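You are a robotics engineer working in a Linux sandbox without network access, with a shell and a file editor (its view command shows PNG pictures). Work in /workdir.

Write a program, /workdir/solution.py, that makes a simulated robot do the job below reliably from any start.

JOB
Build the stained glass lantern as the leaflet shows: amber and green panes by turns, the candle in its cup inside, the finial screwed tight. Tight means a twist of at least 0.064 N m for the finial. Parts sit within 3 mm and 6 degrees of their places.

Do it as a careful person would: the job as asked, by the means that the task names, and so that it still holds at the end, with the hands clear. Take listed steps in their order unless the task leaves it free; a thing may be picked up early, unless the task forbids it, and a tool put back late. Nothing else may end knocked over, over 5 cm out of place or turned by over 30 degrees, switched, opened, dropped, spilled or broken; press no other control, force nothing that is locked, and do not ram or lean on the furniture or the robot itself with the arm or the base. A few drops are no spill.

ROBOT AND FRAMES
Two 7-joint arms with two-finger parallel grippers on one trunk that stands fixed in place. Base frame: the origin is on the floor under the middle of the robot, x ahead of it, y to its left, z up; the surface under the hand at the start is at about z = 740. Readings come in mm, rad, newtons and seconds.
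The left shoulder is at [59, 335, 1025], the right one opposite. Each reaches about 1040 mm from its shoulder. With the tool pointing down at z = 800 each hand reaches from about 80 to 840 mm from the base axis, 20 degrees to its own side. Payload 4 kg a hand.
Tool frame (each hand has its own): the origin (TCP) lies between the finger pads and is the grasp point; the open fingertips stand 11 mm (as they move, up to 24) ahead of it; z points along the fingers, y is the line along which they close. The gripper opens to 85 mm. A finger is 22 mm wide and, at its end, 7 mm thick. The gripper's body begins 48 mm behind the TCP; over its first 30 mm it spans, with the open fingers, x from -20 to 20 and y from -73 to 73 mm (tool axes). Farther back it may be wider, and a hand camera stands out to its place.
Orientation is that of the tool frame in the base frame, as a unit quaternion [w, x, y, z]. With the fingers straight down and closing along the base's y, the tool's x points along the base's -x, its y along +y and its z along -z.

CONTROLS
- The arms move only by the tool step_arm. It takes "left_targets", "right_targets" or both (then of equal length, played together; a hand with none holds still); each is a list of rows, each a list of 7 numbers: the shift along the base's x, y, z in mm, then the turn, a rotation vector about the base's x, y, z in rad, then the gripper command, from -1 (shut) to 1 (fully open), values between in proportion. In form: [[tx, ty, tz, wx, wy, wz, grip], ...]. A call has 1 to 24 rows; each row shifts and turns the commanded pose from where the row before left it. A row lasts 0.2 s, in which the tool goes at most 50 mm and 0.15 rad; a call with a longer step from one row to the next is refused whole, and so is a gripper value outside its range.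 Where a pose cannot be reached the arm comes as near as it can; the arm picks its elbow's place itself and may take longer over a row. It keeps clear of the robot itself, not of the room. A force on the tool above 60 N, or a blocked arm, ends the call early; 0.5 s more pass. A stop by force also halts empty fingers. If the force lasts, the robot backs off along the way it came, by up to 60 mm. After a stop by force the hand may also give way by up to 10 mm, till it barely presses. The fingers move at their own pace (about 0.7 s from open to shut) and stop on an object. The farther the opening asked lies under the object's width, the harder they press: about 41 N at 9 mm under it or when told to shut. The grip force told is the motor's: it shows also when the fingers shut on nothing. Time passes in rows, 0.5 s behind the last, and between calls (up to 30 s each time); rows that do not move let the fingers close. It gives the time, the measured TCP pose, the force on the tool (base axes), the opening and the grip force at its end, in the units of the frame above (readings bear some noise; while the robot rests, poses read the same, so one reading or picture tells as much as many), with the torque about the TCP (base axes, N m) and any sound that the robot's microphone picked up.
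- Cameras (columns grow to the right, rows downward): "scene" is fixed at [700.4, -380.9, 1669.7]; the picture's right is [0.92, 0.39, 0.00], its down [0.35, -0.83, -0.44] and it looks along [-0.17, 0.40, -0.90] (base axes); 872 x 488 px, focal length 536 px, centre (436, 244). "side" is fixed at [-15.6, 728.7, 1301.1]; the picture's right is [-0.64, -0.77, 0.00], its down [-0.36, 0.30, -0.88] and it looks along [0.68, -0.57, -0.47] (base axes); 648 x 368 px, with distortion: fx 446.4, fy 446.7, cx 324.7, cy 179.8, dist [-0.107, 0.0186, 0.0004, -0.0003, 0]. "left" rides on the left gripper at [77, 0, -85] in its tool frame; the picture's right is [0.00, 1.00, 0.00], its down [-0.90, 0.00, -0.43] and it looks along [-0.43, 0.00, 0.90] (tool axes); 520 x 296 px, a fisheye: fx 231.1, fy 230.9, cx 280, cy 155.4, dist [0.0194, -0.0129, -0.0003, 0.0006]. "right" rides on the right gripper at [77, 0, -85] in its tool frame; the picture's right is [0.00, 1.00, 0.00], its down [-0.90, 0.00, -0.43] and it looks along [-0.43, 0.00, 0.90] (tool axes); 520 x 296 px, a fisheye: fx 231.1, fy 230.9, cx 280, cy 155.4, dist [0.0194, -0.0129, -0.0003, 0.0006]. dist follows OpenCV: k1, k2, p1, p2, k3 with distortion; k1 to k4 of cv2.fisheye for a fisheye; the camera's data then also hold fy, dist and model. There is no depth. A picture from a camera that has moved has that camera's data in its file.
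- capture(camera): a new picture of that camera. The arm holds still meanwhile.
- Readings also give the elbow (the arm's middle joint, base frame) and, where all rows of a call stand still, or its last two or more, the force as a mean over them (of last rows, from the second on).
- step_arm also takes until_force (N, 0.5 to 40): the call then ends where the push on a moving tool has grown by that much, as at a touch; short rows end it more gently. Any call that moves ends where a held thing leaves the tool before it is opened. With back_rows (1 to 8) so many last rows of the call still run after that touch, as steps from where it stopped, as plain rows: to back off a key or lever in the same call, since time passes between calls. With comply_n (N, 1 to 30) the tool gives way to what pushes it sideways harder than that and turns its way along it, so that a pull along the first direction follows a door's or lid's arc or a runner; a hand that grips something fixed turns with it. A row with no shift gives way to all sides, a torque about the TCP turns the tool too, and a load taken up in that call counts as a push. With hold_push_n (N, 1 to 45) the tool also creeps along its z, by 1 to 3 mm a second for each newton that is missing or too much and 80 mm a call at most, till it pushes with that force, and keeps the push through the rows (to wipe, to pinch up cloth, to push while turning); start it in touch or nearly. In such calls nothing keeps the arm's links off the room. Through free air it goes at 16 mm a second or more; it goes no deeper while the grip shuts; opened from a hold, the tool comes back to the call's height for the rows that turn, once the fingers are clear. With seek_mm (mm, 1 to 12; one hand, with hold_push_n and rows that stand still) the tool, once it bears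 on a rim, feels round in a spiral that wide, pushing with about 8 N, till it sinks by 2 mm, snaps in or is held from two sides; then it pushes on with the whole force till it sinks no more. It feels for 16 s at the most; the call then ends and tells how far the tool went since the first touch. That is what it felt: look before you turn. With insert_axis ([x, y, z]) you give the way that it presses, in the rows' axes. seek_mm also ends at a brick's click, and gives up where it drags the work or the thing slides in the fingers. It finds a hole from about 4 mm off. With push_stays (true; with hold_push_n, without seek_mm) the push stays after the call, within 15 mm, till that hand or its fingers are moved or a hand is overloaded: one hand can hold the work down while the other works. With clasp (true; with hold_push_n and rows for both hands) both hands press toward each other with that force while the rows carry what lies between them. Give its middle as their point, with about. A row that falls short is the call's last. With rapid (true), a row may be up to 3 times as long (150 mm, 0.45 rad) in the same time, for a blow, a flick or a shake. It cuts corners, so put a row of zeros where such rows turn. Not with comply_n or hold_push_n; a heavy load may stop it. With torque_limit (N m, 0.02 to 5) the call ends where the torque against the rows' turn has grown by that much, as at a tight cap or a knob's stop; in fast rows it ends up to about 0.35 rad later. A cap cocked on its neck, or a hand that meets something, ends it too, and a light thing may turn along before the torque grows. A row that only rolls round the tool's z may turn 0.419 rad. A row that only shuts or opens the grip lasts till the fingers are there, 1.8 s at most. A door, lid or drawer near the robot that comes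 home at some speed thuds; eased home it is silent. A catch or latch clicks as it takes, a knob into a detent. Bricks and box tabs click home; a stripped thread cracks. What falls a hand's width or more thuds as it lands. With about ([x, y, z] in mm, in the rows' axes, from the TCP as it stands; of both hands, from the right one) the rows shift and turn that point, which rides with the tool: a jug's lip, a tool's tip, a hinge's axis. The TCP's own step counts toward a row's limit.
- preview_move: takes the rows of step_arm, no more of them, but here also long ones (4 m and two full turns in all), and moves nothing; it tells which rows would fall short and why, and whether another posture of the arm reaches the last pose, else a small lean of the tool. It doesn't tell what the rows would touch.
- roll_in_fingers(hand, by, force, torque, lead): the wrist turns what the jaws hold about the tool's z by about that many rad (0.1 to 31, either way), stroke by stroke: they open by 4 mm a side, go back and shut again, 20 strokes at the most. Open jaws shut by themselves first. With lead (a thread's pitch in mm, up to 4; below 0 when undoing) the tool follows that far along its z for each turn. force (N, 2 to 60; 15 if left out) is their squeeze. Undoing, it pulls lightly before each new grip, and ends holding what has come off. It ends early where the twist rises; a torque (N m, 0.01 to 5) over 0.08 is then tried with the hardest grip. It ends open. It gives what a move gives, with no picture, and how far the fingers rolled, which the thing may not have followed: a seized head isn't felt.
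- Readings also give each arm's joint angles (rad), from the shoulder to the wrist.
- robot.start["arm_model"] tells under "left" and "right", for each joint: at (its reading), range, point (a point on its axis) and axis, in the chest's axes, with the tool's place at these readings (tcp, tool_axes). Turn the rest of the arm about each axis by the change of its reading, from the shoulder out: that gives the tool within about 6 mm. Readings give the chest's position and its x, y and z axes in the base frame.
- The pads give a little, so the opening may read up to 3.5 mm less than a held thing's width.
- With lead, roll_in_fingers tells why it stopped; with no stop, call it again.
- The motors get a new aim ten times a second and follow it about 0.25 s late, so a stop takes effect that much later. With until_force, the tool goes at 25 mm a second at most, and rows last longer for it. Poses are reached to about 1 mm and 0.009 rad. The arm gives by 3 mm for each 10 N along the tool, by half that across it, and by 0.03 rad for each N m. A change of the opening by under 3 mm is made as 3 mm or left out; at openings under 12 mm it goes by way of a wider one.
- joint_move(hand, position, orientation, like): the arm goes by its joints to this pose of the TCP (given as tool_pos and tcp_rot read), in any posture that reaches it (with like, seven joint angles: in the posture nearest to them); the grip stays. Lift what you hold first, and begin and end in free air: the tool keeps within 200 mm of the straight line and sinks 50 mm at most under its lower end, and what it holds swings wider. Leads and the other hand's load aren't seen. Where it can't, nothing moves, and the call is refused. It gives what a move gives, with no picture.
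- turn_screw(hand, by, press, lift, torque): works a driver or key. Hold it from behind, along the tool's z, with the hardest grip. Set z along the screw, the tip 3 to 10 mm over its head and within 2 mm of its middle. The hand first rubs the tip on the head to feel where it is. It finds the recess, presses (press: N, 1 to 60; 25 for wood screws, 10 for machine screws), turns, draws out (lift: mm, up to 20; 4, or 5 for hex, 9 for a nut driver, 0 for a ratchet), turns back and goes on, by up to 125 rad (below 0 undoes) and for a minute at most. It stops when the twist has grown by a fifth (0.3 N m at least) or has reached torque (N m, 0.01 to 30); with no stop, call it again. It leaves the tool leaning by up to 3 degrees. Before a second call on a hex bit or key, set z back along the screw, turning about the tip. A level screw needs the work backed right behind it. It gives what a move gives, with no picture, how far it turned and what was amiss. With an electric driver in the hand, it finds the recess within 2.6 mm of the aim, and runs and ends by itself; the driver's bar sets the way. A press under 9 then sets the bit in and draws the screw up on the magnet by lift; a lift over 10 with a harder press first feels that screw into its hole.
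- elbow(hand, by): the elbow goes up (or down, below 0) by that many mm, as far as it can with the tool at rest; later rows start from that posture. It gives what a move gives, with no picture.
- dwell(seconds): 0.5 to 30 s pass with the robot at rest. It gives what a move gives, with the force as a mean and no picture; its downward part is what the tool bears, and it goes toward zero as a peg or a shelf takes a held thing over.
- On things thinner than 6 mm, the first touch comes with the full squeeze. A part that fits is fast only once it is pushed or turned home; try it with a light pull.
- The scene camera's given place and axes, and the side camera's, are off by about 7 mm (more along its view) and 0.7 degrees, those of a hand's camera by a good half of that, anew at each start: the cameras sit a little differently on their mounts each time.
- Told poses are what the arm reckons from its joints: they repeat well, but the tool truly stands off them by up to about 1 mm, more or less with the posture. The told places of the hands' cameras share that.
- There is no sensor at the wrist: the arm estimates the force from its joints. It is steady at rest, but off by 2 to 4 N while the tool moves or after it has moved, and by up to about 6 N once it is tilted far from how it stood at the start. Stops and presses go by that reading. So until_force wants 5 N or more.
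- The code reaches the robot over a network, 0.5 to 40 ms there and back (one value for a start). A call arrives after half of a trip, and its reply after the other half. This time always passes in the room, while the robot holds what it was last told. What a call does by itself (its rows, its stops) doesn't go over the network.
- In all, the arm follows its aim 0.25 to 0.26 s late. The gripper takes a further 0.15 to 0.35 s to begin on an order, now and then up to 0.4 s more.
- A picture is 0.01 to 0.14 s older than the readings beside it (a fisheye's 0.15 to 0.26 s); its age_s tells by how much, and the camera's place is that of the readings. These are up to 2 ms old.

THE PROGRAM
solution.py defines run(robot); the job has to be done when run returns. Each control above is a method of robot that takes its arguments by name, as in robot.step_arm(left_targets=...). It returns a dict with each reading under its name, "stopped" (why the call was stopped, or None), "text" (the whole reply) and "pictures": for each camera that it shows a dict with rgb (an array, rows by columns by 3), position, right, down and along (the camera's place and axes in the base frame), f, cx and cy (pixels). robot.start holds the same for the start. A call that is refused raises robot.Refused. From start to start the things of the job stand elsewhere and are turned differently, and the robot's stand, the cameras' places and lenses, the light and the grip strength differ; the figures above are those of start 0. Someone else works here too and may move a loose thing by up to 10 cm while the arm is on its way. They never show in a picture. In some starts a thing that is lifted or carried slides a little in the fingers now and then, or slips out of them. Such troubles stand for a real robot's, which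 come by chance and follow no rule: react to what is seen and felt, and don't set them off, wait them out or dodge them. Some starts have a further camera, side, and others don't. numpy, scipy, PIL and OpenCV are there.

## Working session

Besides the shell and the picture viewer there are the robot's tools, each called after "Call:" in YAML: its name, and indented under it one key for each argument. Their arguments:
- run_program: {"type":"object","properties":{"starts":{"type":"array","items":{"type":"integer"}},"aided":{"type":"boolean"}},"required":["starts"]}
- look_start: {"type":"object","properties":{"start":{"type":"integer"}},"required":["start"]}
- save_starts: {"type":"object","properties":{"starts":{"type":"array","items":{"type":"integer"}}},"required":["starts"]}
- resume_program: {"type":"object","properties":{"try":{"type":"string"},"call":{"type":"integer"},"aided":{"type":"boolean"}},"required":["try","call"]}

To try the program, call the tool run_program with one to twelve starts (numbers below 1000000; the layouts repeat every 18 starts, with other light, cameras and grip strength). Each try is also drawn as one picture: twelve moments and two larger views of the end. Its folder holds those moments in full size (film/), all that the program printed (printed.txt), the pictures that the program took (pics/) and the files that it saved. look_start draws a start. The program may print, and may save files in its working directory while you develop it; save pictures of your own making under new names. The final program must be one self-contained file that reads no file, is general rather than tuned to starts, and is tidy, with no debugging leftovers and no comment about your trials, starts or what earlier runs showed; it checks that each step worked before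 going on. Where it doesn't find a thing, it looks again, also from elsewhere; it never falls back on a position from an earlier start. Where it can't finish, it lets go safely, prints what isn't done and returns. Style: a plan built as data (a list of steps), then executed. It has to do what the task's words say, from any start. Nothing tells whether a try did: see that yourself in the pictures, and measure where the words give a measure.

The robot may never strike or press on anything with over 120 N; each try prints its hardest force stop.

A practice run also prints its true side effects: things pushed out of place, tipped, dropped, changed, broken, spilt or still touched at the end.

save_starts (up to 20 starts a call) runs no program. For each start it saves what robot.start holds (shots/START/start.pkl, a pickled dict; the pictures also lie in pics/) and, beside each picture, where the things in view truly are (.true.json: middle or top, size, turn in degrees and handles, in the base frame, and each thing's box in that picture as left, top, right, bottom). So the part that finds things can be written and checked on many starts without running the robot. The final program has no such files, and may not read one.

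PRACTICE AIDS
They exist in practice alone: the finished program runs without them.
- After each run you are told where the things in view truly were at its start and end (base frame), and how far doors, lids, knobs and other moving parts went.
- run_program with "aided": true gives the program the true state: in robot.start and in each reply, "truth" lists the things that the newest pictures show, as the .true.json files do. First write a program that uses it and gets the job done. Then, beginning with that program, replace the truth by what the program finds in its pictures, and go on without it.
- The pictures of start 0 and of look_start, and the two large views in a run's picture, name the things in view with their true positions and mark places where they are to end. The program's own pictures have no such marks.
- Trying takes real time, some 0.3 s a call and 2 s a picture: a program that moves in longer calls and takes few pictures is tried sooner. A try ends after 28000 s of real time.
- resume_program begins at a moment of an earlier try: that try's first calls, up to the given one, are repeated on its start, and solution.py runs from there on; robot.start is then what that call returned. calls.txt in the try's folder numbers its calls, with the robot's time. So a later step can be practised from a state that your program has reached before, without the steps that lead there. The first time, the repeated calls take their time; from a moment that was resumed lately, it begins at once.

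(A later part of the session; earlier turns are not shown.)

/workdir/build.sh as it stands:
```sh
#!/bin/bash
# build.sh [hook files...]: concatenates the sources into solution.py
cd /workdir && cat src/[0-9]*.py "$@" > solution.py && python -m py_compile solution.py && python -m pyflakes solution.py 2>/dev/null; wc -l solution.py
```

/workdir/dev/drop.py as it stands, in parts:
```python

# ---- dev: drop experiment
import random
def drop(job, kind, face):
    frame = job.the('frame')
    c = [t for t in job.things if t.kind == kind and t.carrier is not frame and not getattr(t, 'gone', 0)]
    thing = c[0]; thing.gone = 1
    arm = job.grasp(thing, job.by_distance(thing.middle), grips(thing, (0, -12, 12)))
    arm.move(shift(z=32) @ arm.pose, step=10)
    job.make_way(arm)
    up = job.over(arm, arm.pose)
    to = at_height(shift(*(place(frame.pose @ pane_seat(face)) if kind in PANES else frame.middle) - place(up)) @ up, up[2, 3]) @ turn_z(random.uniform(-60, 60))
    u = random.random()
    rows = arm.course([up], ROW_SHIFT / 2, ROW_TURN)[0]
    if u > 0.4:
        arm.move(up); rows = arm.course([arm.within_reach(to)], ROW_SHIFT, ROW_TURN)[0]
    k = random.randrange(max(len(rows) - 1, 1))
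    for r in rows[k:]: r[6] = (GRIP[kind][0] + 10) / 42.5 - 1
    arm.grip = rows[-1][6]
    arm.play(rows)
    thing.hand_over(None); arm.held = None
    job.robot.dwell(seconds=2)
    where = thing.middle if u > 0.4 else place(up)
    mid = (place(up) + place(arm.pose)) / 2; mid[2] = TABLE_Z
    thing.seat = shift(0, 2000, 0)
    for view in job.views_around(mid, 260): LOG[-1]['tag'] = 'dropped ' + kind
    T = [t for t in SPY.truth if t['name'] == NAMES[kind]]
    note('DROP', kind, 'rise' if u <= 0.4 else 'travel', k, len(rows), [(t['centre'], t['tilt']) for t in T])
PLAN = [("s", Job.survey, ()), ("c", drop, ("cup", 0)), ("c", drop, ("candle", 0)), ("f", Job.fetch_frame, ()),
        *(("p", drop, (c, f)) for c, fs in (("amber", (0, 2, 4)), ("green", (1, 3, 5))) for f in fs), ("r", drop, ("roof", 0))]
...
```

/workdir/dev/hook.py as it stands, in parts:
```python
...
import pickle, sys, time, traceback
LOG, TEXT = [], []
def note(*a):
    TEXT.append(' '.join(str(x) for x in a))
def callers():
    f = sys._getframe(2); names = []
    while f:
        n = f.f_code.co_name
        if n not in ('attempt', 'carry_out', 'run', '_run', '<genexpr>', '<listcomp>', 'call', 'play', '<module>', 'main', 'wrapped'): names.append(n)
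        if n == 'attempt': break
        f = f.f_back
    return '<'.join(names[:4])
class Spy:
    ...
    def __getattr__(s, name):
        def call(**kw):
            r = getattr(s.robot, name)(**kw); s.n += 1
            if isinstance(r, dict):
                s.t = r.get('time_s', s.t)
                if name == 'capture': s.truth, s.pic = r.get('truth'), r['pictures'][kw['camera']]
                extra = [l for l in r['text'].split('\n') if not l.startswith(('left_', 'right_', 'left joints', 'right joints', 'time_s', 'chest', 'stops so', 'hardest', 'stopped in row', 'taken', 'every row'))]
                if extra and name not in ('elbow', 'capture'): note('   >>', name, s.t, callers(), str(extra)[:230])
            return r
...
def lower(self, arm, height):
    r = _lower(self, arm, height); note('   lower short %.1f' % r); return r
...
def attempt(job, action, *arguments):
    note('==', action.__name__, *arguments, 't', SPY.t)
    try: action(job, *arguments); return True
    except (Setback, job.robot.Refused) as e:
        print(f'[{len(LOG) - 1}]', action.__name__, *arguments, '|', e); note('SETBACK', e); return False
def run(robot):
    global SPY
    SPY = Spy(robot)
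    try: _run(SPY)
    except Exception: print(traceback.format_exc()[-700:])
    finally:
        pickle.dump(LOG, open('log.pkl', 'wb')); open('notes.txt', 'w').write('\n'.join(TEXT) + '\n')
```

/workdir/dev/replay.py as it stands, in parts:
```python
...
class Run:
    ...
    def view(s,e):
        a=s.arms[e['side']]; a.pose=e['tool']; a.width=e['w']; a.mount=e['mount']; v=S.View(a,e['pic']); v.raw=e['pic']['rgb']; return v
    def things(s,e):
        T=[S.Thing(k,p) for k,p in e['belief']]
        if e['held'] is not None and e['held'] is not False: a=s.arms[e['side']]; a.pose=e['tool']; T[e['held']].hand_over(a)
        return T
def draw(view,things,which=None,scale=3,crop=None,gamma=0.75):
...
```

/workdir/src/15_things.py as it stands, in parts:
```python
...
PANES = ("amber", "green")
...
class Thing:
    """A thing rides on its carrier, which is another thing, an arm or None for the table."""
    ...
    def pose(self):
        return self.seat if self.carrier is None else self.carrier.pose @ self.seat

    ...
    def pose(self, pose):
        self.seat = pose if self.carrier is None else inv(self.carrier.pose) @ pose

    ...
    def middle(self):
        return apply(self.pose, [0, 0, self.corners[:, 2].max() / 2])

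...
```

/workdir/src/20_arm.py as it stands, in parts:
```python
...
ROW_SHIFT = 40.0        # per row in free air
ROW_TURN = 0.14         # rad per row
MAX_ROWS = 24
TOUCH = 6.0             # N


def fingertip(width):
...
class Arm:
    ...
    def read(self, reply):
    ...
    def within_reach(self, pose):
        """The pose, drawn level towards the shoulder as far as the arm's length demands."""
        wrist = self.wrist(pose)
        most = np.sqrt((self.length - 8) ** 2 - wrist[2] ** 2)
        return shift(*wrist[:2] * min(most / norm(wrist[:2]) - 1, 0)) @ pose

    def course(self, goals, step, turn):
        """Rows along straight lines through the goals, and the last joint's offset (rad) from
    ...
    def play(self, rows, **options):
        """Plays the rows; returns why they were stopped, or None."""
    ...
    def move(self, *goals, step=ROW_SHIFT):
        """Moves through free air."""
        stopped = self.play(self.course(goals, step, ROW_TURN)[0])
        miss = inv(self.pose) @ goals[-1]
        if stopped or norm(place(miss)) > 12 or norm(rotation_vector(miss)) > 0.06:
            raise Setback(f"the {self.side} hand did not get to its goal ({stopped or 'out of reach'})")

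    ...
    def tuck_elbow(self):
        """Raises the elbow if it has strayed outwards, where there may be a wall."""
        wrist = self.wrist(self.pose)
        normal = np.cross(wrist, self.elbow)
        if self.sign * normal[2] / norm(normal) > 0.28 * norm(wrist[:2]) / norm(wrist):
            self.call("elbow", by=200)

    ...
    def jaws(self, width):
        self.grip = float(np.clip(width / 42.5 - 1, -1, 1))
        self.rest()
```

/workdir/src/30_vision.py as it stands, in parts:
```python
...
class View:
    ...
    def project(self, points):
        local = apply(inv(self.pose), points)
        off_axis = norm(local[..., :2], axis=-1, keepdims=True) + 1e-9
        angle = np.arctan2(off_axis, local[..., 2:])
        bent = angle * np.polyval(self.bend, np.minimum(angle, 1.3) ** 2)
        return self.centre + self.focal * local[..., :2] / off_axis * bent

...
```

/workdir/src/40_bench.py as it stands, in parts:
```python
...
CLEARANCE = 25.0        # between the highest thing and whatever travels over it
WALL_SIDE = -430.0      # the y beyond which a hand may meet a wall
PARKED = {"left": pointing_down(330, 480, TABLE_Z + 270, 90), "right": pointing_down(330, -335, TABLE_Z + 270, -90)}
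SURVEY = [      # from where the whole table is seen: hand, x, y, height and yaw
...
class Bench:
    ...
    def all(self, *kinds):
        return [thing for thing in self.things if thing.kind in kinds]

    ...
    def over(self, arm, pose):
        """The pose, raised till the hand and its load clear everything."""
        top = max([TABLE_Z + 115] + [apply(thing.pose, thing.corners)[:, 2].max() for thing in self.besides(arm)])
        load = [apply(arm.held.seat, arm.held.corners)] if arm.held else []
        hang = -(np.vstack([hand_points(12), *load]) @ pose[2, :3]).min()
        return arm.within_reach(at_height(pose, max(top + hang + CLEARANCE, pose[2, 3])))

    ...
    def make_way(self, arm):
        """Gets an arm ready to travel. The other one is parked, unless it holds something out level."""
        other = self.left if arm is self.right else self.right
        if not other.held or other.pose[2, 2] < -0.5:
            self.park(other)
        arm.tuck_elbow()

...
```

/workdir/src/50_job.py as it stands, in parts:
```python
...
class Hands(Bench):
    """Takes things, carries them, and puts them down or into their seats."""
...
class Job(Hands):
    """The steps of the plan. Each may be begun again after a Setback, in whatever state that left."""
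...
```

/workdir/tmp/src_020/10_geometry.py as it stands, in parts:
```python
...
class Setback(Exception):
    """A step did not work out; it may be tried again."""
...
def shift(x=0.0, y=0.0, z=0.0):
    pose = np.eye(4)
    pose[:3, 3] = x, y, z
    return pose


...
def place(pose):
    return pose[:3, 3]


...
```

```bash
        """Lays a thing where and how the left hand can tip it, or else where that hand can take it on."""
        arm = self.holder() or (self.left if self.left.distance(thing.middle) < 670 else self.right)
        spots = self.spots(thing, [arm, self.left])
        poses = [shift(*spot) @ turn_z(bearing(spot - self.left.shoulder) + side) @ LYING[thing.kind]
                 for side in (90, -90) for spot in spots]
        good = (pose for pose in poses if all(self.can_tip(thing, shift(x) @ pose) for x in span(10)))
        poses = list(itertools.islice(good, 3)) + poses * (arm is self.right)
        self.carry_to(self.holder() or self.take(thing, [arm], leans=(0, -15, 15)), poses)

    def stand_up(self, thing):
        """Stands a lying thing on its foot, by taking it at a slant and leaning the hand over the other way."""
        arm = self.holder()
        if not arm or arm.pose[2, 2] < -0.85:
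            if thing.upright:
                return
            for _ in range(3):
                if not self.holder():
                    self.make_way(self.left)
                    if self.can_tip(thing, thing.pose):
                        break
                self.lay_for_tipping(thing)
            arm = self.grasp(thing, [self.left], [(0, slant_grip(thing))])
        pose = stood_up(self.origin[1])
        arm.move(at_height(arm.pose, (pose @ inv(thing.seat))[2, 3] + APPROACH + 10), step=10)
        arm.move(shift(z=APPROACH + 10) @ pose @ inv(thing.seat))
        self.set_down(arm, pose)
        self.locate(thing, self.look(arm))

    def turn_up(self, pane):
        """Takes a fallen pane by its edges, holds it upright in the left hand and takes it over with the right."""
        for _ in range(3):
            arm = self.holder() or self.take(pane, self.arms, leans=(0, -15, 15, -30, 30))
            if pane.seat[0, 2] > 0:
                pane.seat = pane.seat @ END_OVER_END
            if arm is self.left and pane.seat[0, 2] < -0.99 and pane.seat[0, 3] < 55:
                break
            self.put_aside(arm, self.arms)
        else:
            raise Setback(f"the left hand does not get the {pane.name} square")
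        self.origin = self.goal = None
        self.travel(arm, HANDOVER)
        arm.move(HANDOVER @ turn_y(-90))
        self.grasp(pane, [self.right], grips(pane)[:1])
        arm.held = self.origin = None
        arm.jaws(opening(pane))
        arm.move(arm.pose @ shift(z=-130))
        arm.move(arm.pose @ turn_y(90))

    def pick(self, thing, reach, leans=(0,)):
        """Gets a thing upright into a hand that has the frame within reach, too. Returns that arm."""
        frame = self.the("frame")
        if thing.kind not in PANES:
            self.stand_up(thing)
        elif crosswise(thing):
            self.turn_up(thing)
        if self.holder():
            return self.holder()
        nearest, other = self.by_distance(thing.middle)
        arms = [arm for arm in (nearest, other) if arm.distance(frame.middle) < reach + 10
                and (arm is nearest or arm.distance(thing.middle) < 690)]
        if not arms:
            self.fetch_frame([nearest], reach)
        return self.take(thing, arms or [nearest], leans)

    def fit_round(self, kind, height):
        """Lowers the cup or the candle into the frame, with the fingers between the posts."""
        thing, frame = self.the(kind), self.the("frame")
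        if thing.carrier is not frame:
            arm = self.pick(thing, reach=675)
            own = bearing((DOWN @ thing.seat)[:3, 0])
            self.insert(arm, frame, [(0, shift(z=height) @ turn_z(yaw + own)) for yaw in range(0, 360, 60)])
        self.confirm(thing)

    def fit_pane(self, colour, face):
        """Slides a pane down the grooves of a face, as far as the fingers get before the posts."""
        frame, seat = self.the("frame"), pane_seat(face)
        panes = [pane for pane in self.all(colour)
                 if pane.carrier is not frame or norm(place(pane.seat) - place(seat)) < 10]
        pane = min(panes, key=lambda pane: (pane.carrier is not frame, pane.carrier not in self.arms,
                                            pane.carrier is not None, min(a.distance(pane.middle) for a in self.arms)))
        if pane.carrier is not frame:
            arm = self.pick(pane, reach=615, leans=(0, -12, 12))
            seats = [seat, seat @ turn_z(180)]
            costs = [10 * ((seat @ inv(pane.seat))[:2, 0] @ seat[:2, 3] > 0) for seat in seats]     # camera outside
            lowest = 11 * abs(pane.seat[0, 2]) + fingertip(arm.width)
            self.insert(arm, frame, list(zip(costs, seats)), deepest=TABLE_Z + POST_HEIGHT + lowest + 1.5)
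        self.confirm(pane)

    def fit_roof(self):
        roof, frame = self.the("roof"), self.the("frame")
        if roof.carrier is not frame:
            arm = self.pick(roof, reach=650, leans=(0, -12, 12))
            self.insert(arm, frame, [(0, shift(z=107) @ turn_z(yaw)) for yaw in range(0, 360, 60)])
        self.confirm(roof)

    def twist_tight(self, arm):
        """Turns the finial between the open fingers; returns whether it no longer gives to the twist."""
        for _ in range(8):
            reply = arm.call("roll_in_fingers", by=20, force=15, torque=TIGHT, lead=PITCH)
            self.screwed += reply["fingers rolled"]
            if reply["fingers rolled"] < 0.2:
                return "torque" in (reply["stopped"] or "")
        return False

    def screw_finial(self):
        """Sets the finial on the stud and turns it till it is down and tight. If it jams sooner, undoes it."""
        finial, roof = self.the("finial"), self.the("roof")
        if finial.carrier is not roof:
            arm, self.screwed = self.pick(finial, reach=650), 0.0
            self.insert(arm, roof, [(0, shift(z=SCREWED_HOME + THREAD) @ turn_z(yaw)) for yaw in range(0, 360, 30)])
        self.confirm(finial)
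        arm, grip = self.choose_grip(finial, self.by_distance(finial.middle), grips(finial))
        self.travel(arm, finial.pose @ grip)
        arm.jaws(opening(finial))
        self.locate(roof, self.look(arm))
        arm.settle(shift(z=30) @ finial.pose @ grip)
        if arm.feel([0, 0, -30], force=8):
            raise Setback("the fingers met something at the finial")
        tight = self.twist_tight(arm)
        if tight and self.screwed < 0.6 * 2 * np.pi * THREAD / PITCH:
            arm.call("roll_in_fingers", by=-self.screwed - 3, force=40, lead=-PITCH)
            tight, self.screwed = False, 0.0
        arm.jaws(opening(finial))
        arm.move(shift(z=50) @ arm.pose, step=12)
        if not tight:
            raise Setback("the finial is not down and tight")
        finial.seat = at_height(finial.seat, SCREWED_HOME)
        self.confirm(finial)


# ----------------------------------------------------------------------------------------- plan

PLAN = [
    ("find the parts", Job.survey, ()),
    ("set the cup into the frame", Job.fit_round, ("cup", 34.0)),
    ("set the candle into the cup", Job.fit_round, ("candle", 37.0)),
    ("bring the frame within reach of both hands", Job.fetch_frame, ()),
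    *((f"slide {colour} pane {number} into the frame", Job.fit_pane, (colour, face))
      for colour, faces in (("amber", (0, 2, 4)), ("green", (1, 3, 5))) for number, face in enumerate(faces, 1)),
    ("put the roof on", Job.fit_roof, ()),
    ("screw the finial tight", Job.screw_finial, ()),
    ("take the hands away", Job.clear_hands, ()),
]
TRIES = 9


def attempt(job, action, *arguments):
    """Runs an action; returns whether it went through."""
    try:
        action(job, *arguments)
        return True
    except (Setback, job.robot.Refused) as setback:
        print("Setback:", setback)
        return False


def carry_out(job, action, arguments):
    """Tries a step again after each setback; after every third, from a fresh grip."""
    for job.setbacks in range(TRIES):
        if attempt(job, action, *arguments):
            return True
        attempt(job, Job.recover)
        if job.setbacks % 3 == 2 and not attempt(job, Job.put_down):
            attempt(job, Job.recover)
    return False


def run(robot):
    job = Job(robot)
    for number, (_, action, arguments) in enumerate(PLAN):
        if not carry_out(job, action, arguments):
            attempt(job, Job.put_down)
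            attempt(job, Job.clear_hands)
            print("Not done:", "; ".join(title for title, _, _ in PLAN[number:]))
            return
    print("The lantern is built.")
E
python - <<'E'
import sys; sys.path.insert(0,'/workdir/dev')
import os; os.chdir('/workdir')
from replay import *
H=S.HANDOVER@S.turn_y(-90); print(H.round(2))
E
./build.sh; awk 'length>120{print FILENAME": "FNR": "length}' src/*.py
```

```text
[[  0.   1.   0. 450.]
 [ -0.   0.  -1.   0.]
 [ -1.   0.   0. 990.]
 [  0.   0.   0.   1.]]
1475 solution.py
```

```bash
cd /workdir; python - <<'E'
s=open('dev/hook.py').read()
s=s.replace("""                s.t = r.get('time_s', s.t)
""","""                s.t = r.get('time_s', s.t)
                if 'right_elbow' in r and r['right_elbow'][1] < WORST[0]: WORST[:] = r['right_elbow'][1], s.n, callers()
                if name == 'elbow': note('   elbow', kw['hand'], s.t, r[kw['hand'] + '_elbow'])
""")
s=s.replace("LOG, TEXT = [], []","LOG, TEXT, WORST = [], [], [0, 0, '']")
s=s.replace("""        pickle.dump(LOG""","""        note('WORST elbow', WORST); pickle.dump(LOG""")
open('dev/hook.py','w').write(s)
open('dev/drop.py','w').write('''
# ---- dev: drop experiment
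import random
_insert = Hands.insert
def insert(job, arm, base, seats, deepest=0.0):
    thing = arm.held
    if thing.kind in PANES and base.kind == 'frame' and not getattr(thing, 'gone', 0):
        thing.gone = 1
        job.make_way(arm)
        to = job.over(arm, base.pose @ seats[0][1] @ inv(thing.seat))
        to = shift(*place(to) - place(arm.pose)) @ arm.pose
        rows = arm.course([arm.within_reach(to)], ROW_SHIFT, ROW_TURN)[0]
        k = random.randrange(1, max(len(rows) - 2, 2))
        for r in rows[k:]: r[6] = 70 / 42.5 - 1
        arm.grip = rows[-1][6]
        arm.play(rows[:k + 3]); arm.jaws(44); job.goal = base, seats[0][1]
        raise Setback('DROP')
    return _insert(job, arm, base, seats, deepest)
Hands.insert = insert
PLAN = [p for p in PLAN if p[1] in (Job.survey, Job.fetch_frame, Job.fit_pane, Job.clear_hands)]
TRIES = 4
def carry_out(job, action, arguments, _c=carry_out):
    if not _c(job, action, arguments):
        print('FAILED', arguments); attempt(job, Job.put_down)
        for t in job.all(*PANES):
            if t.carrier is None: t.kind = t.kind.upper(); job.things.remove(t); t.kind = t.kind.lower(); o = Thing(t.kind, t.pose); o.kind = 'cup'; job.things.append(o)
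    return True
''')
E
./build.sh dev/hook.py dev/drop.py
```

```text
1568 solution.py
```

Call:
run_program:
  starts: [76]
  aided: true

```text
start 76: the program ran to its end; ended at 870 s after 610 calls; force stops 0; side effects: ln amber was dropped, not set down; ln green was dropped, not set down; ln green was dropped, not set down; ln amber was dropped, not set down; ln amber was dropped, not set down; picture: runs/023_start76/film.png
truly, at the start (base frame, mm): lantern frame middle [604.0, 61.0, 797.0], turned 105.0 degrees; candle cup middle [420.0, 265.0, 752.0], turned -128.0 degrees; lantern candle middle [416.0, 123.0, 761.0], turned -51.0 degrees; amber pane middle [608.0, 382.0, 798.0], turned -116.0 degrees; amber pane middle [651.0, 361.0, 798.0], turned -116.0 degrees; amber pane middle [694.0, 340.0, 798.0], turned -116.0 degrees; green pane middle [477.0, -117.0, 798.0], turned -77.0 degrees; green pane middle [524.0, -106.0, 798.0], turned -77.0 degrees; green pane middle [570.0, -95.0, 798.0], turned -77.0 degrees; lantern roof middle [629.0, 555.0, 778.0], turned -79.0 degrees; finial middle [341.0, -203.0, 752.0], turned 147.0 degrees; pane rack middle [522.0, -107.0, 754.0], turned -77.0 degrees; pane rack middle [650.0, 362.0, 754.0], turned -116.0 degrees
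truly, at the end (base frame, mm): lantern frame middle [532.0, 50.0, 797.0], turned 107.0 degrees; candle cup middle [420.0, 265.0, 752.0], turned -128.0 degrees; lantern candle middle [417.0, 122.0, 761.0], turned -50.0 degrees; amber pane middle [543.0, 104.0, 804.0], turned -13.0 degrees; amber pane middle [478.0, 32.0, 804.0], turned -72.0 degrees; amber pane middle [573.0, 13.0, 804.0], turned 47.0 degrees; green pane middle [491.0, 88.0, 804.0], turned 48.0 degrees; green pane middle [531.0, -42.0, 767.0], turned -121.0 degrees; green pane middle [585.0, 67.0, 804.0], turned -72.0 degrees; lantern roof middle [629.0, 555.0, 778.0], turned -79.0 degrees; finial middle [341.0, -203.0, 752.0], turned 147.0 degrees; pane rack middle [522.0, -107.0, 754.0], turned -77.0 degrees
[12] fit_pane amber 0 | DROP
[18] fit_pane amber 0 | the amber pane was not seen where it was expected
[27] fit_pane amber 2 | DROP
[40] fit_pane amber 4 | DROP
[53] fit_pane green 1 | DROP
[74] fit_pane green 3 | DROP
[78] fit_pane green 3 | no hand can get at the green pane
[78] fit_pane green 3 | no hand can get at the green pane
[78] fit_pane green 3 | no hand can get at the green pane
FAILED ('green', 3)
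[80] fit_pane green 5 | DROP
The lantern is built.
```

```bash
cd /workdir; sed -n '/DROP/,$p' runs/023_start76/notes.txt | cut -c1-190 | head -120; tail -1 runs/023_start76/notes.txt
```

```text
SETBACK DROP
== recover t 89.4
[13] t=93 call=67 left views_of<find<track_down<recover w=68.0 [545.8, 102.5, 1010.9]
   fit frame on_table OK [0.95] moved [-0.6, -0.4, 0.0] err [0.2, -1.0, 0.5] tilt 0/0.0
   fit amber in_seat FAIL [0.11, 0.14, 0.15] moved [0.0, 0.0, 0.0] err [-69.6, -172.3, 62.0] tilt 90/0.0
   fit amber in_slot OK [0.52, 0.53, 0.45] moved [-0.5, 0.3, -0.0] err [-44.5, 20.9, -0.0] tilt 2/0.8
== fit_pane amber 0 t 94.3
[14] t=98 call=73 left grasp<take<pick<fit_pane w=72.0 [606.1, 382.4, 903.9]
   fit rack on_table OK [0.98] moved [-0.3, -0.3, -0.0] err [0.1, -1.2, -0.0] tilt 0/0.0
   fit amber in_slot FAIL [0.13, 0.29, 0.11] moved [0.0, 0.0, 0.0] err [-44.6, 20.9, -0.0] tilt 2/0.8
[15] t=99 call=75 left views_of<find<track_down<locate w=72.0 [606.1, 382.4, 903.9]
   fit amber in_slot FAIL [0.26, 0.34, 0.25] moved [0.0, 0.0, 0.0] err [-44.6, 20.9, -0.0] tilt 2/0.8
[16] t=107 call=79 left look_from<views_of<find<track_down w=72.0 [567.4, 379.1, 999.9]
   fit amber in_slot FAIL [0.34, 0.4, 0.3] moved [0.0, 0.0, 0.0] err [-44.6, 20.9, -0.0] tilt 2/0.8
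[17] t=113 call=82 left look_from<views_of<find<track_down w=72.0 [567.2, 379.3, 1000.0]
   fit amber in_slot FAIL [0.26, 0.34, 0.26] moved [0.0, 0.0, 0.0] err [-44.6, 20.9, -0.0] tilt 2/0.8
[18] t=117 call=85 left look_from<views_of<find<track_down w=72.0 [566.1, 378.2, 1000.2]
   fit amber in_slot FAIL [0.32, 0.29, 0.3] moved [0.0, 0.0, 0.0] err [-44.6, 20.9, -0.0] tilt 2/0.8
   fit amber on_table OK [0.86, 0.84, 0.82, 0.84, 0.38] moved [44.3, -70.2, 2.0] err [1.1, 0.6, -0.0] tilt 90/90.0
   fit amber anyhow FAIL [0.88, 0.38, 0.5, 0.4] moved [0.0, 0.0, 0.0] err [1.1, 0.6, -0.0] tilt 90/90.0
SETBACK the amber pane was not seen where it was expected
== recover t 117.0
== fit_pane amber 0 t 121.3
[19] t=128 call=92 left grasp<take<turn_up<pick w=72.0 [600.4, 263.1, 905.0]
   fit amber on_table OK [0.79] moved [-0.4, -0.8, -0.0] err [0.8, -0.3, -0.0] tilt 90/90.0
[20] t=131 call=95 left grasp<take<turn_up<pick w=72.0 [600.1, 261.9, 803.5]
   fit amber on_table OK [0.74] moved [0.5, 0.8, -0.0] err [1.3, 0.5, -0.0] tilt 90/90.0
[21] t=138 call=102 left grasp<take<turn_up<pick w=55.9 [601.5, 262.7, 759.8]
   fit amber on_table OK [0.76] moved [0.4, -0.6, -0.0] err [0.8, -0.2, -0.0] tilt 90/90.0
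[22] t=158 call=113 right grasp<turn_up<pick<fit_pane w=72.0 [449.4, -17.2, 1107.2]
   fit amber in_slot OK [0.67] moved [0.3, -0.6, -0.0] err [-0.8, -0.5, 0.3] tilt 0/0.5
[23] t=166 call=120 right grasp<turn_up<pick<fit_pane w=55.9 [449.8, -18.3, 1061.2]
   fit amber in_slot OK [0.7] moved [0.7, 0.2, -0.0] err [-0.1, -1.3, 0.3] tilt 0/1.4
[24] t=181 call=129 right look_at_load<insert<insert<fit_pane w=55.9 [544.3, 105.6, 982.4]
   fit amber in_hand OK [0.82, 0.82, 0.64, 0.4] moved [0.6, 1.0, -0.5] err [-0.3, -0.6, 0.1] tilt 1/0.4
   fit frame on_table OK [0.87] moved [-0.7, 1.4, -0.0] err [-0.4, 0.4, 0.5] tilt 0/0.0
[25] t=191 call=136 right views_of<confirm<fit_pane w=64.0 [544.0, 106.7, 907.5]
   fit frame on_table OK [0.77] moved [0.1, -0.9, 0.0] err [-0.3, -0.4, 0.5] tilt 0/0.0
   fit amber in_seat OK [0.9, 0.89, 0.9] moved [-0.2, 0.3, -1.7] err [0.6, 0.3, -1.7] tilt 0/0.3
== fit_pane amber 2 t 191.3
   elbow right 198.5 [47.8, -404.0, 1438.8]
[26] t=207 call=144 left grasp<take<pick<fit_pane w=72.0 [651.5, 361.8, 905.9]
   fit rack on_table OK [0.95] moved [0.4, 0.3, -0.0] err [0.5, -0.9, -0.0] tilt 0/0.0
   fit amber in_slot OK [0.89, 0.89, 0.89] moved [0.1, -0.2, 0.0] err [0.8, -0.6, -0.0] tilt 2/1.5
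[27] t=214 call=150 left grasp<take<pick<fit_pane w=55.9 [653.5, 360.0, 849.5]
   fit amber in_slot OK [0.79, 0.79, 0.8] moved [-0.1, -0.1, -0.0] err [1.0, -0.5, -0.0] tilt 2/1.6
SETBACK DROP
== recover t 219.8
[28] t=224 call=159 left views_of<find<track_down<recover w=68.0 [496.9, 64.2, 1010.7]
   fit frame on_table OK [0.92] moved [0.8, -0.5, -0.0] err [0.4, -0.9, 0.5] tilt 0/0.0
   fit amber in_seat FAIL [0.08, 0.1, 0.1] moved [0.0, 0.0, 0.0] err [-65.0, -71.7, 0.0] tilt 0/0.0
   fit amber in_slot FAIL [0.17, 0.17, 0.24] moved [0.0, 0.0, 0.0] err [-42.0, 20.5, -0.0] tilt 2/1.6
[29] t=233 call=163 left look_from<views_of<find<track_down w=68.0 [460.5, 86.2, 999.4]
   fit frame on_table OK [0.9] moved [0.2, 0.0, -0.0] err [0.7, -0.9, 0.5] tilt 0/0.0
   fit amber in_seat FAIL [0.03, 0.04, 0.06] moved [0.0, 0.0, 0.0] err [-64.7, -71.7, 0.0] tilt 0/0.0
   fit amber in_slot FAIL [0.17, 0.17, 0.24] moved [0.0, 0.0, 0.0] err [-42.0, 20.5, -0.0] tilt 2/1.6
[30] t=239 call=166 left look_from<views_of<find<track_down w=68.0 [460.3, 86.0, 999.4]
   fit frame on_table OK [0.91] moved [-0.2, 0.1, 0.0] err [0.5, -0.8, 0.5] tilt 0/0.0
   fit amber in_seat FAIL [0.08, 0.07, 0.1] moved [0.0, 0.0, 0.0] err [-64.9, -71.5, 0.0] tilt 0/0.0
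   fit amber in_slot FAIL [0.17, 0.17, 0.24] moved [0.0, 0.0, 0.0] err [-42.0, 20.5, -0.0] tilt 2/1.6
[31] t=243 call=169 left look_from<views_of<find<track_down w=68.0 [460.3, 86.3, 1000.2]
   fit frame on_table OK [0.91] moved [0.0, 0.1, 0.0] err [0.5, -0.7, 0.5] tilt 0/0.0
   fit amber in_seat FAIL [0.12, 0.12, 0.09] moved [0.0, 0.0, 0.0] err [-64.9, -71.5, 0.0] tilt 0/0.0
   fit amber in_slot FAIL [0.19, 0.2, 0.22] moved [0.0, 0.0, 0.0] err [-42.0, 20.5, -0.0] tilt 2/1.6
   fit amber on_table OK [0.9, 0.9, 0.9, 0.9, 0.36] moved [156.4, 193.6, 2.0] err [0.5, -0.7, 0.0] tilt 90/90.0
   fit amber anyhow FAIL [0.93, 0.91, 0.5, 0.47] moved [0.0, 0.0, 0.0] err [0.5, -0.7, 0.0] tilt 90/90.0
== fit_pane amber 2 t 246.7
[32] t=252 call=175 left grasp<take<turn_up<pick w=72.0 [619.9, 219.3, 904.8]
   fit amber on_table OK [0.82] moved [0.4, 0.6, -0.0] err [0.9, -0.0, 0.0] tilt 90/90.0
[33] t=255 call=178 left grasp<take<turn_up<pick w=72.0 [620.9, 220.2, 804.8]
   fit amber on_table OK [0.71] moved [-0.5, 0.4, -0.0] err [1.1, -0.1, 0.0] tilt 90/90.0
[34] t=262 call=185 left grasp<take<turn_up<pick w=55.9 [621.7, 219.9, 759.9]
   fit amber on_table OK [0.76] moved [0.5, -1.2, -0.0] err [0.6, -0.4, -0.0] tilt 90/90.0
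[35] t=282 call=196 right grasp<turn_up<pick<fit_pane w=72.0 [448.3, -17.3, 1088.5]
   fit amber in_slot OK [0.65] moved [0.6, 0.8, 0.0] err [0.1, 0.6, 0.4] tilt 0/0.8
[36] t=288 call=202 right grasp<turn_up<pick<fit_pane w=55.9 [449.3, -16.9, 1041.2]
   fit amber in_slot OK [0.75] moved [0.5, 0.5, 0.0] err [0.5, -0.1, 0.4] tilt 0/1.7
[37] t=304 call=211 right look_at_load<insert<insert<fit_pane w=55.9 [477.4, 30.3, 980.7]
   fit amber in_hand OK [0.92, 0.92, 0.62, 0.4] moved [1.0, -1.7, -1.6] err [1.3, 0.4, -1.7] tilt 2/0.9
   fit frame on_table OK [0.83] moved [-0.2, 0.7, -0.0] err [0.4, -0.0, 0.5] tilt 0/0.0
[38] t=314 call=218 right views_of<confirm<fit_pane w=64.0 [476.7, 32.6, 907.7]
   fit frame on_table OK [0.78] moved [0.4, 0.2, 0.0] err [0.7, 0.1, 0.5] tilt 0/0.0
   fit amber in_seat OK [0.78, 0.77, 0.78] moved [-0.1, -0.4, -0.3] err [0.6, 0.8, -0.3] tilt 0/0.3
== fit_pane amber 4 t 314.3
[39] t=326 call=225 left grasp<take<pick<fit_pane w=72.0 [693.3, 340.5, 902.6]
   fit rack on_table OK [0.98] moved [-0.1, -0.0, 0.0] err [0.4, -0.9, -0.0] tilt 0/0.0
   fit amber in_slot OK [0.84, 0.84, 0.84] moved [0.3, -0.2, 0.0] err [1.0, -1.0, -0.0] tilt 2/1.6
[40] t=333 call=232 left grasp<take<pick<fit_pane w=55.9 [696.5, 338.8, 851.2]
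   fit amber in_slot OK [0.84, 0.84, 0.72] moved [-0.2, -0.4, 0.0] err [0.9, -0.9, -0.0] tilt 2/1.4
   >> step_arm 337.2 insert<fit_pane ['heard: thud']
SETBACK DROP
== recover t 338.3
[41] t=342 call=241 left views_of<find<track_down<recover w=68.0 [642.5, 192.3, 1012.5]
   fit frame on_table OK [0.94] moved [-0.2, -1.4, -0.0] err [0.5, -1.3, 0.5] tilt 0/0.0
   fit amber in_seat FAIL [0.33, 0.26, 0.27] moved [0.0, 0.0, 0.0] err [94.8, -21.1, -0.0] tilt 0/0.0
   fit amber in_slot FAIL [0.1, 0.11, 0.4] moved [0.0, 0.0, 0.0] err [11.9, 104.1, 56.0] tilt 90/1.4
[42] t=351 call=245 left look_from<views_of<find<track_down w=68.0 [601.0, 203.4, 998.3]
   fit frame on_table OK [0.95] moved [-0.0, 0.1, -0.0] err [0.5, -1.2, 0.5] tilt 0/0.0
   fit amber in_seat FAIL [0.31, 0.26, 0.29] moved [0.0, 0.0, 0.0] err [94.8, -21.0, -0.0] tilt 0/0.0
   fit amber in_slot FAIL [0.11, 0.12, 0.3] moved [0.0, 0.0, 0.0] err [11.9, 104.1, 56.0] tilt 90/1.4
[43] t=358 call=248 left look_from<views_of<find<track_down w=68.0 [601.0, 202.7, 1000.7]
   fit frame on_table OK [0.95] moved [-0.2, 0.2, 0.0] err [0.3, -0.9, 0.5] tilt 0/0.0
   fit amber in_seat FAIL [0.27, 0.28, 0.27] moved [0.0, 0.0, 0.0] err [94.6, -20.7, -0.0] tilt 0/0.0
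   fit amber in_slot FAIL [0.11, 0.12, 0.31] moved [0.0, 0.0, 0.0] err [11.9, 104.1, 56.0] tilt 90/1.4
[44] t=362 call=251 left look_from<views_of<find<track_down w=68.0 [600.9, 203.4, 999.1]
   fit frame on_table OK [0.95] moved [0.1, 0.2, 0.0] err [0.4, -0.7, 0.5] tilt 0/0.0
   fit amber in_seat FAIL [0.25, 0.26, 0.32] moved [0.0, 0.0, 0.0] err [94.7, -20.5, -0.0] tilt 0/0.0
   fit amber in_slot FAIL [0.17, 0.18, 0.21] moved [0.0, 0.0, 0.0] err [11.9, 104.1, 56.0] tilt 90/1.4
   fit amber on_table OK [0.9, 0.91, 0.91, 0.34, 0.48] moved [75.7, 79.9, 2.0] err [1.0, -0.3, -0.0] tilt 90/90.0
   fit amber anyhow FAIL [0.9, 0.91, 0.44, 0.44] moved [0.0, 0.0, 0.0] err [1.0, -0.3, -0.0] tilt 90/90.0
== fit_pane amber 4 t 365.4
[45] t=372 call=257 left grasp<take<turn_up<pick w=72.0 [684.2, 234.5, 903.8]
   fit amber on_table OK [0.81] moved [0.4, 0.1, -0.0] err [1.3, -0.2, -0.0] tilt 90/90.0
[46] t=374 call=260 left grasp<take<turn_up<pick w=72.0 [683.7, 235.0, 805.1]
   fit amber on_table OK [0.76] moved [-1.1, 0.6, -0.0] err [1.0, -0.1, 0.0] tilt 90/90.0
[47] t=380 call=265 left grasp<take<turn_up<pick w=55.9 [684.0, 234.8, 759.9]
   fit amber on_table OK [0.7] moved [1.3, -0.9, -0.0] err [0.3, 0.8, 0.0] tilt 90/90.0
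[48] t=400 call=276 right grasp<turn_up<pick<fit_pane w=72.0 [447.6, -17.4, 1091.6]
   fit amber in_slot OK [0.62] moved [0.3, 0.0, 0.0] err [0.6, -0.1, 1.1] tilt 1/1.6
[49] t=405 call=281 right grasp<turn_up<pick<fit_pane w=55.9 [449.4, -18.4, 1043.7]
WORST elbow [-470.9, 137, 'move<park<make_way<choose_grip']
```

View /workdir/runs/023_start76/film.png

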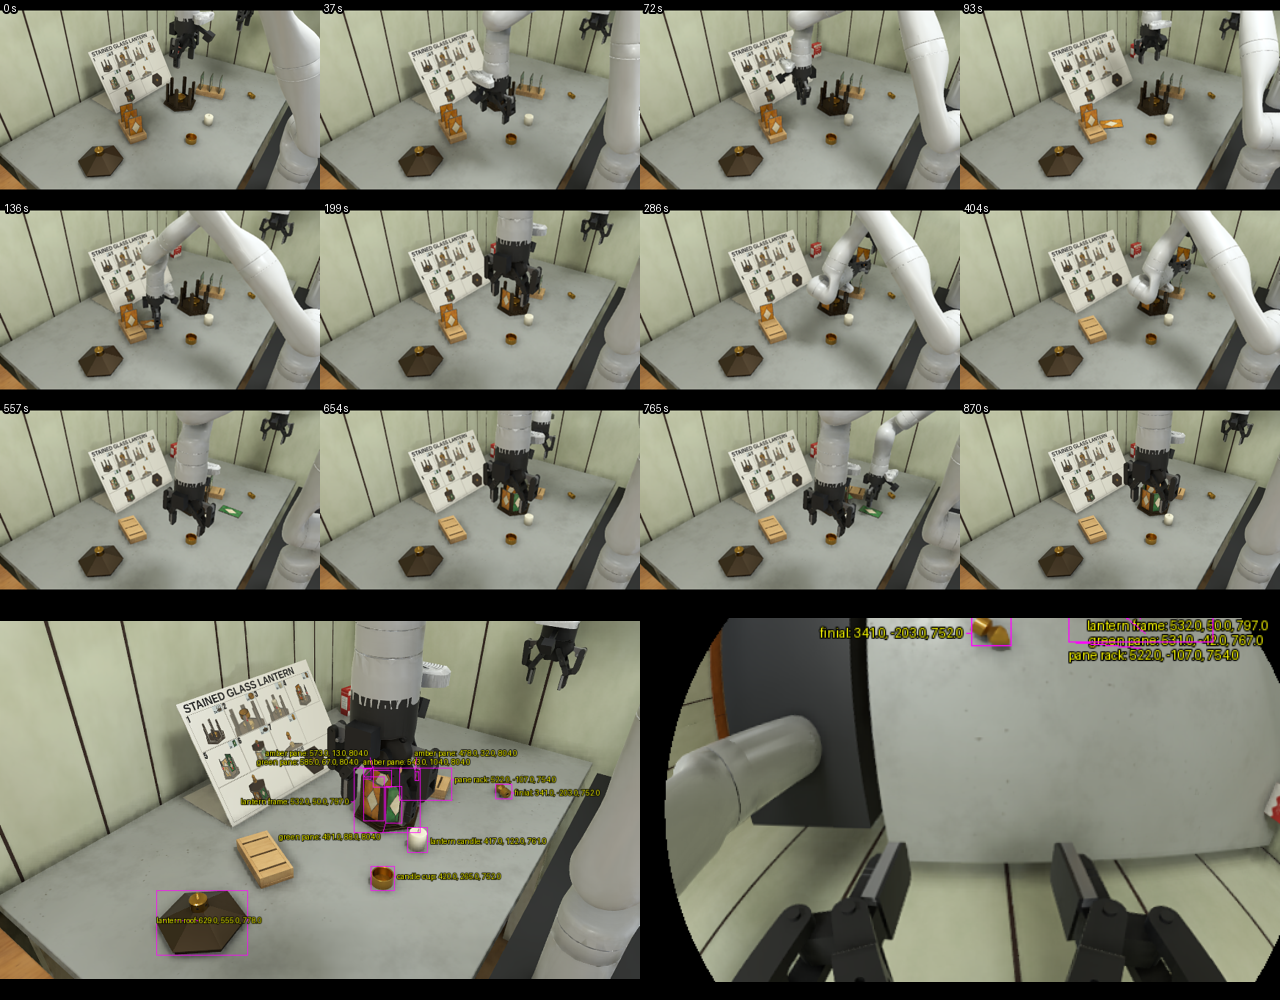

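```bash
cd /workdir; grep -n "elbow" runs/023_start76/notes.txt | cut -c1-120; grep -n -A32 '^\[7[5]\]' runs/023_start76/notes.txt | cut -c1-170 | grep -v "fit frame\|in_seat\|in_slot"; python - <<'E'
import sys; sys.path.insert(0,'dev')
from replay import *
R=Run('runs/023_start76'); ims=[]
for i in (76,77,78):
    e=R.L[i]; v=R.view(e); T=R.things(R.L[79]); p=[t for t in T if t.kind in('green','cup') and abs(t.middle[1]+42)<15]
    c=v.project(np.array([531,-42,767.])); x0=int(np.clip(c[0]-70,0,380)); y0=int(np.clip(c[1]-70,0,156))
    ims.append(draw(v,T,[],scale=3,crop=(x0,y0,x0+140,y0+140)))
print([t.pose.round(2) for t in p]); print([t for t in e['truth'] if 'green' in t['name']])
cv2.imwrite('tmp/a.png',np.hstack(ims)[...,::-1])
E
```

```text
2:   elbow left 2.6 [169.8, 334.1, 1431.0]
72:   elbow right 198.5 [47.8, -404.0, 1438.8]
195:   elbow left 519.8 [50.0, 400.1, 1440.0]
295:   elbow left 755.0 [70.9, 350.0, 1445.1]
323:WORST elbow [-470.9, 137, 'move<park<make_way<choose_grip']
230:[75] t=650 call=455 right views_of<find<track_down<recover w=68.0 [520.1, -6.5, 1012.0]
234-[76] t=654 call=458 right look_from<views_of<find<track_down w=68.0 [485.1, -28.9, 1000.3]
238-[77] t=660 call=461 right look_from<views_of<find<track_down w=68.0 [485.4, -29.2, 1000.1]
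242-[78] t=664 call=464 right look_from<views_of<find<track_down w=68.0 [485.4, -29.6, 999.9]
246-   fit green on_table FAIL [] moved [0.0, 0.0, 0.0] err [-28.4, 42.6, -3.0] tilt 75/0.0
247-   fit green anyhow OK [0.25, 0.83, 0.83, 0.82] moved [47.9, -87.4, 63.9] err [0.9, 0.2, -0.8] tilt 75/103.5
248-== fit_pane green 3 t 664.5
249-SETBACK no hand can get at the green pane
250-== recover t 664.5
251-== fit_pane green 3 t 670.2
252-SETBACK no hand can get at the green pane
253-== recover t 670.2
254-== put_down t 673.1
255-== fit_pane green 3 t 673.1
256-SETBACK no hand can get at the green pane
257-== recover t 673.1
258-== put_down t 675.9
259-== fit_pane green 5 t 675.9
260-[79] t=679 call=475 right grasp<take<pick<fit_pane w=72.0 [570.3, -93.2, 904.7]
261-   fit rack on_table OK [0.89] moved [-0.1, -1.5, -0.0] err [1.4, 0.8, 0.0] tilt 0/0.0
[]
[{'name': 'green pane', 'centre': [491.0, 88.0, 804.0], 'size': [56.0, 4.0, 100.0], 'yaw': 48.0, 'tilt': 0, 'foot_top_z': [754.0, 854.0]}, {'name': 'green pane', 'centre': [546.0, -49.0, 793.0], 'size': [56.0, 4.0, 100.0], 'yaw': -114.0, 'tilt': 75, 'foot_top_z': [753.0, 832.0]}, {'name': 'green pane', 'centre': [572.0, -95.0, 798.0], 'size': [56.0, 4.0, 100.0], 'yaw': -77.0, 'tilt': 4, 'foot_top_z': [748.0, 848.0]}]
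```

View /workdir/tmp/a.png

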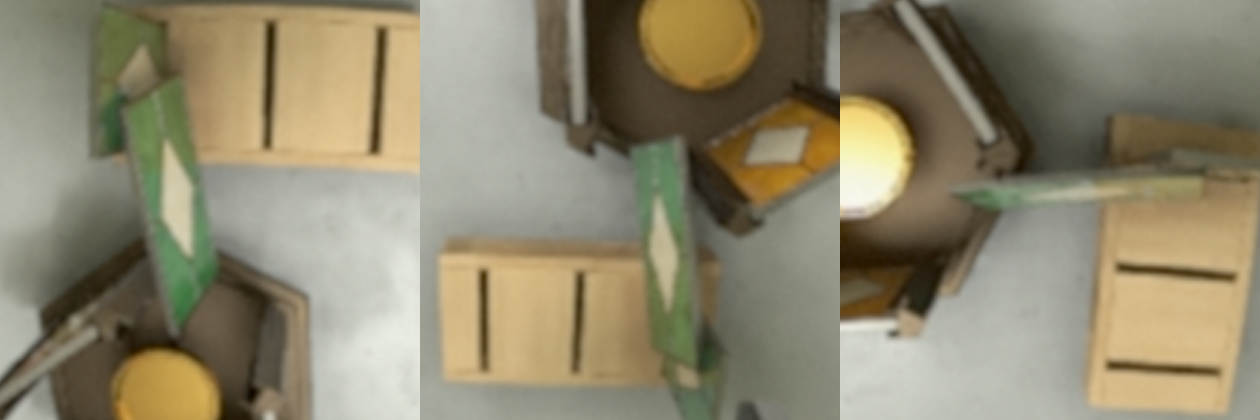

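```bash
cd /workdir; python - <<'E'
def sub(path, old, new, n=1):
    s=open(path).read(); assert s.count(old)==n, (path, old, s.count(old)); open(path,'w').write(s.replace(old,new))
p='src/20_arm.py'
sub(p,'''        """Moves through free air."""
        stopped = self.play(self.course(goals, step, ROW_TURN)[0])
''','''        """Moves through free air; towards the wall's side in short legs, with an eye on the elbow."""
        rows, stopped = self.course(goals, step, ROW_TURN)[0], None
        leg = 5 if goals[-1][1, 3] < -150 else MAX_ROWS
        while rows and not stopped:
            stopped, rows = self.play(rows[:leg]), rows[leg:]
            if rows and not stopped and self.shoulder[1] + self.elbow[1] < WALL_SIDE + 30:
                self.tuck_elbow()
''')
sub(p,'''> 0.28 * norm''','''> 0.22 * norm''')
sub(p,'''TOUCH = 6.0             # N
''','''TOUCH = 6.0             # N
WALL_SIDE = -430.0      # the y beyond which an arm may meet a wall
''')
sub('src/40_bench.py','''WALL_SIDE = -430.0      # the y beyond which a hand may meet a wall
''','')
E
./build.sh dev/hook.py
```

```text
1546 solution.py
```

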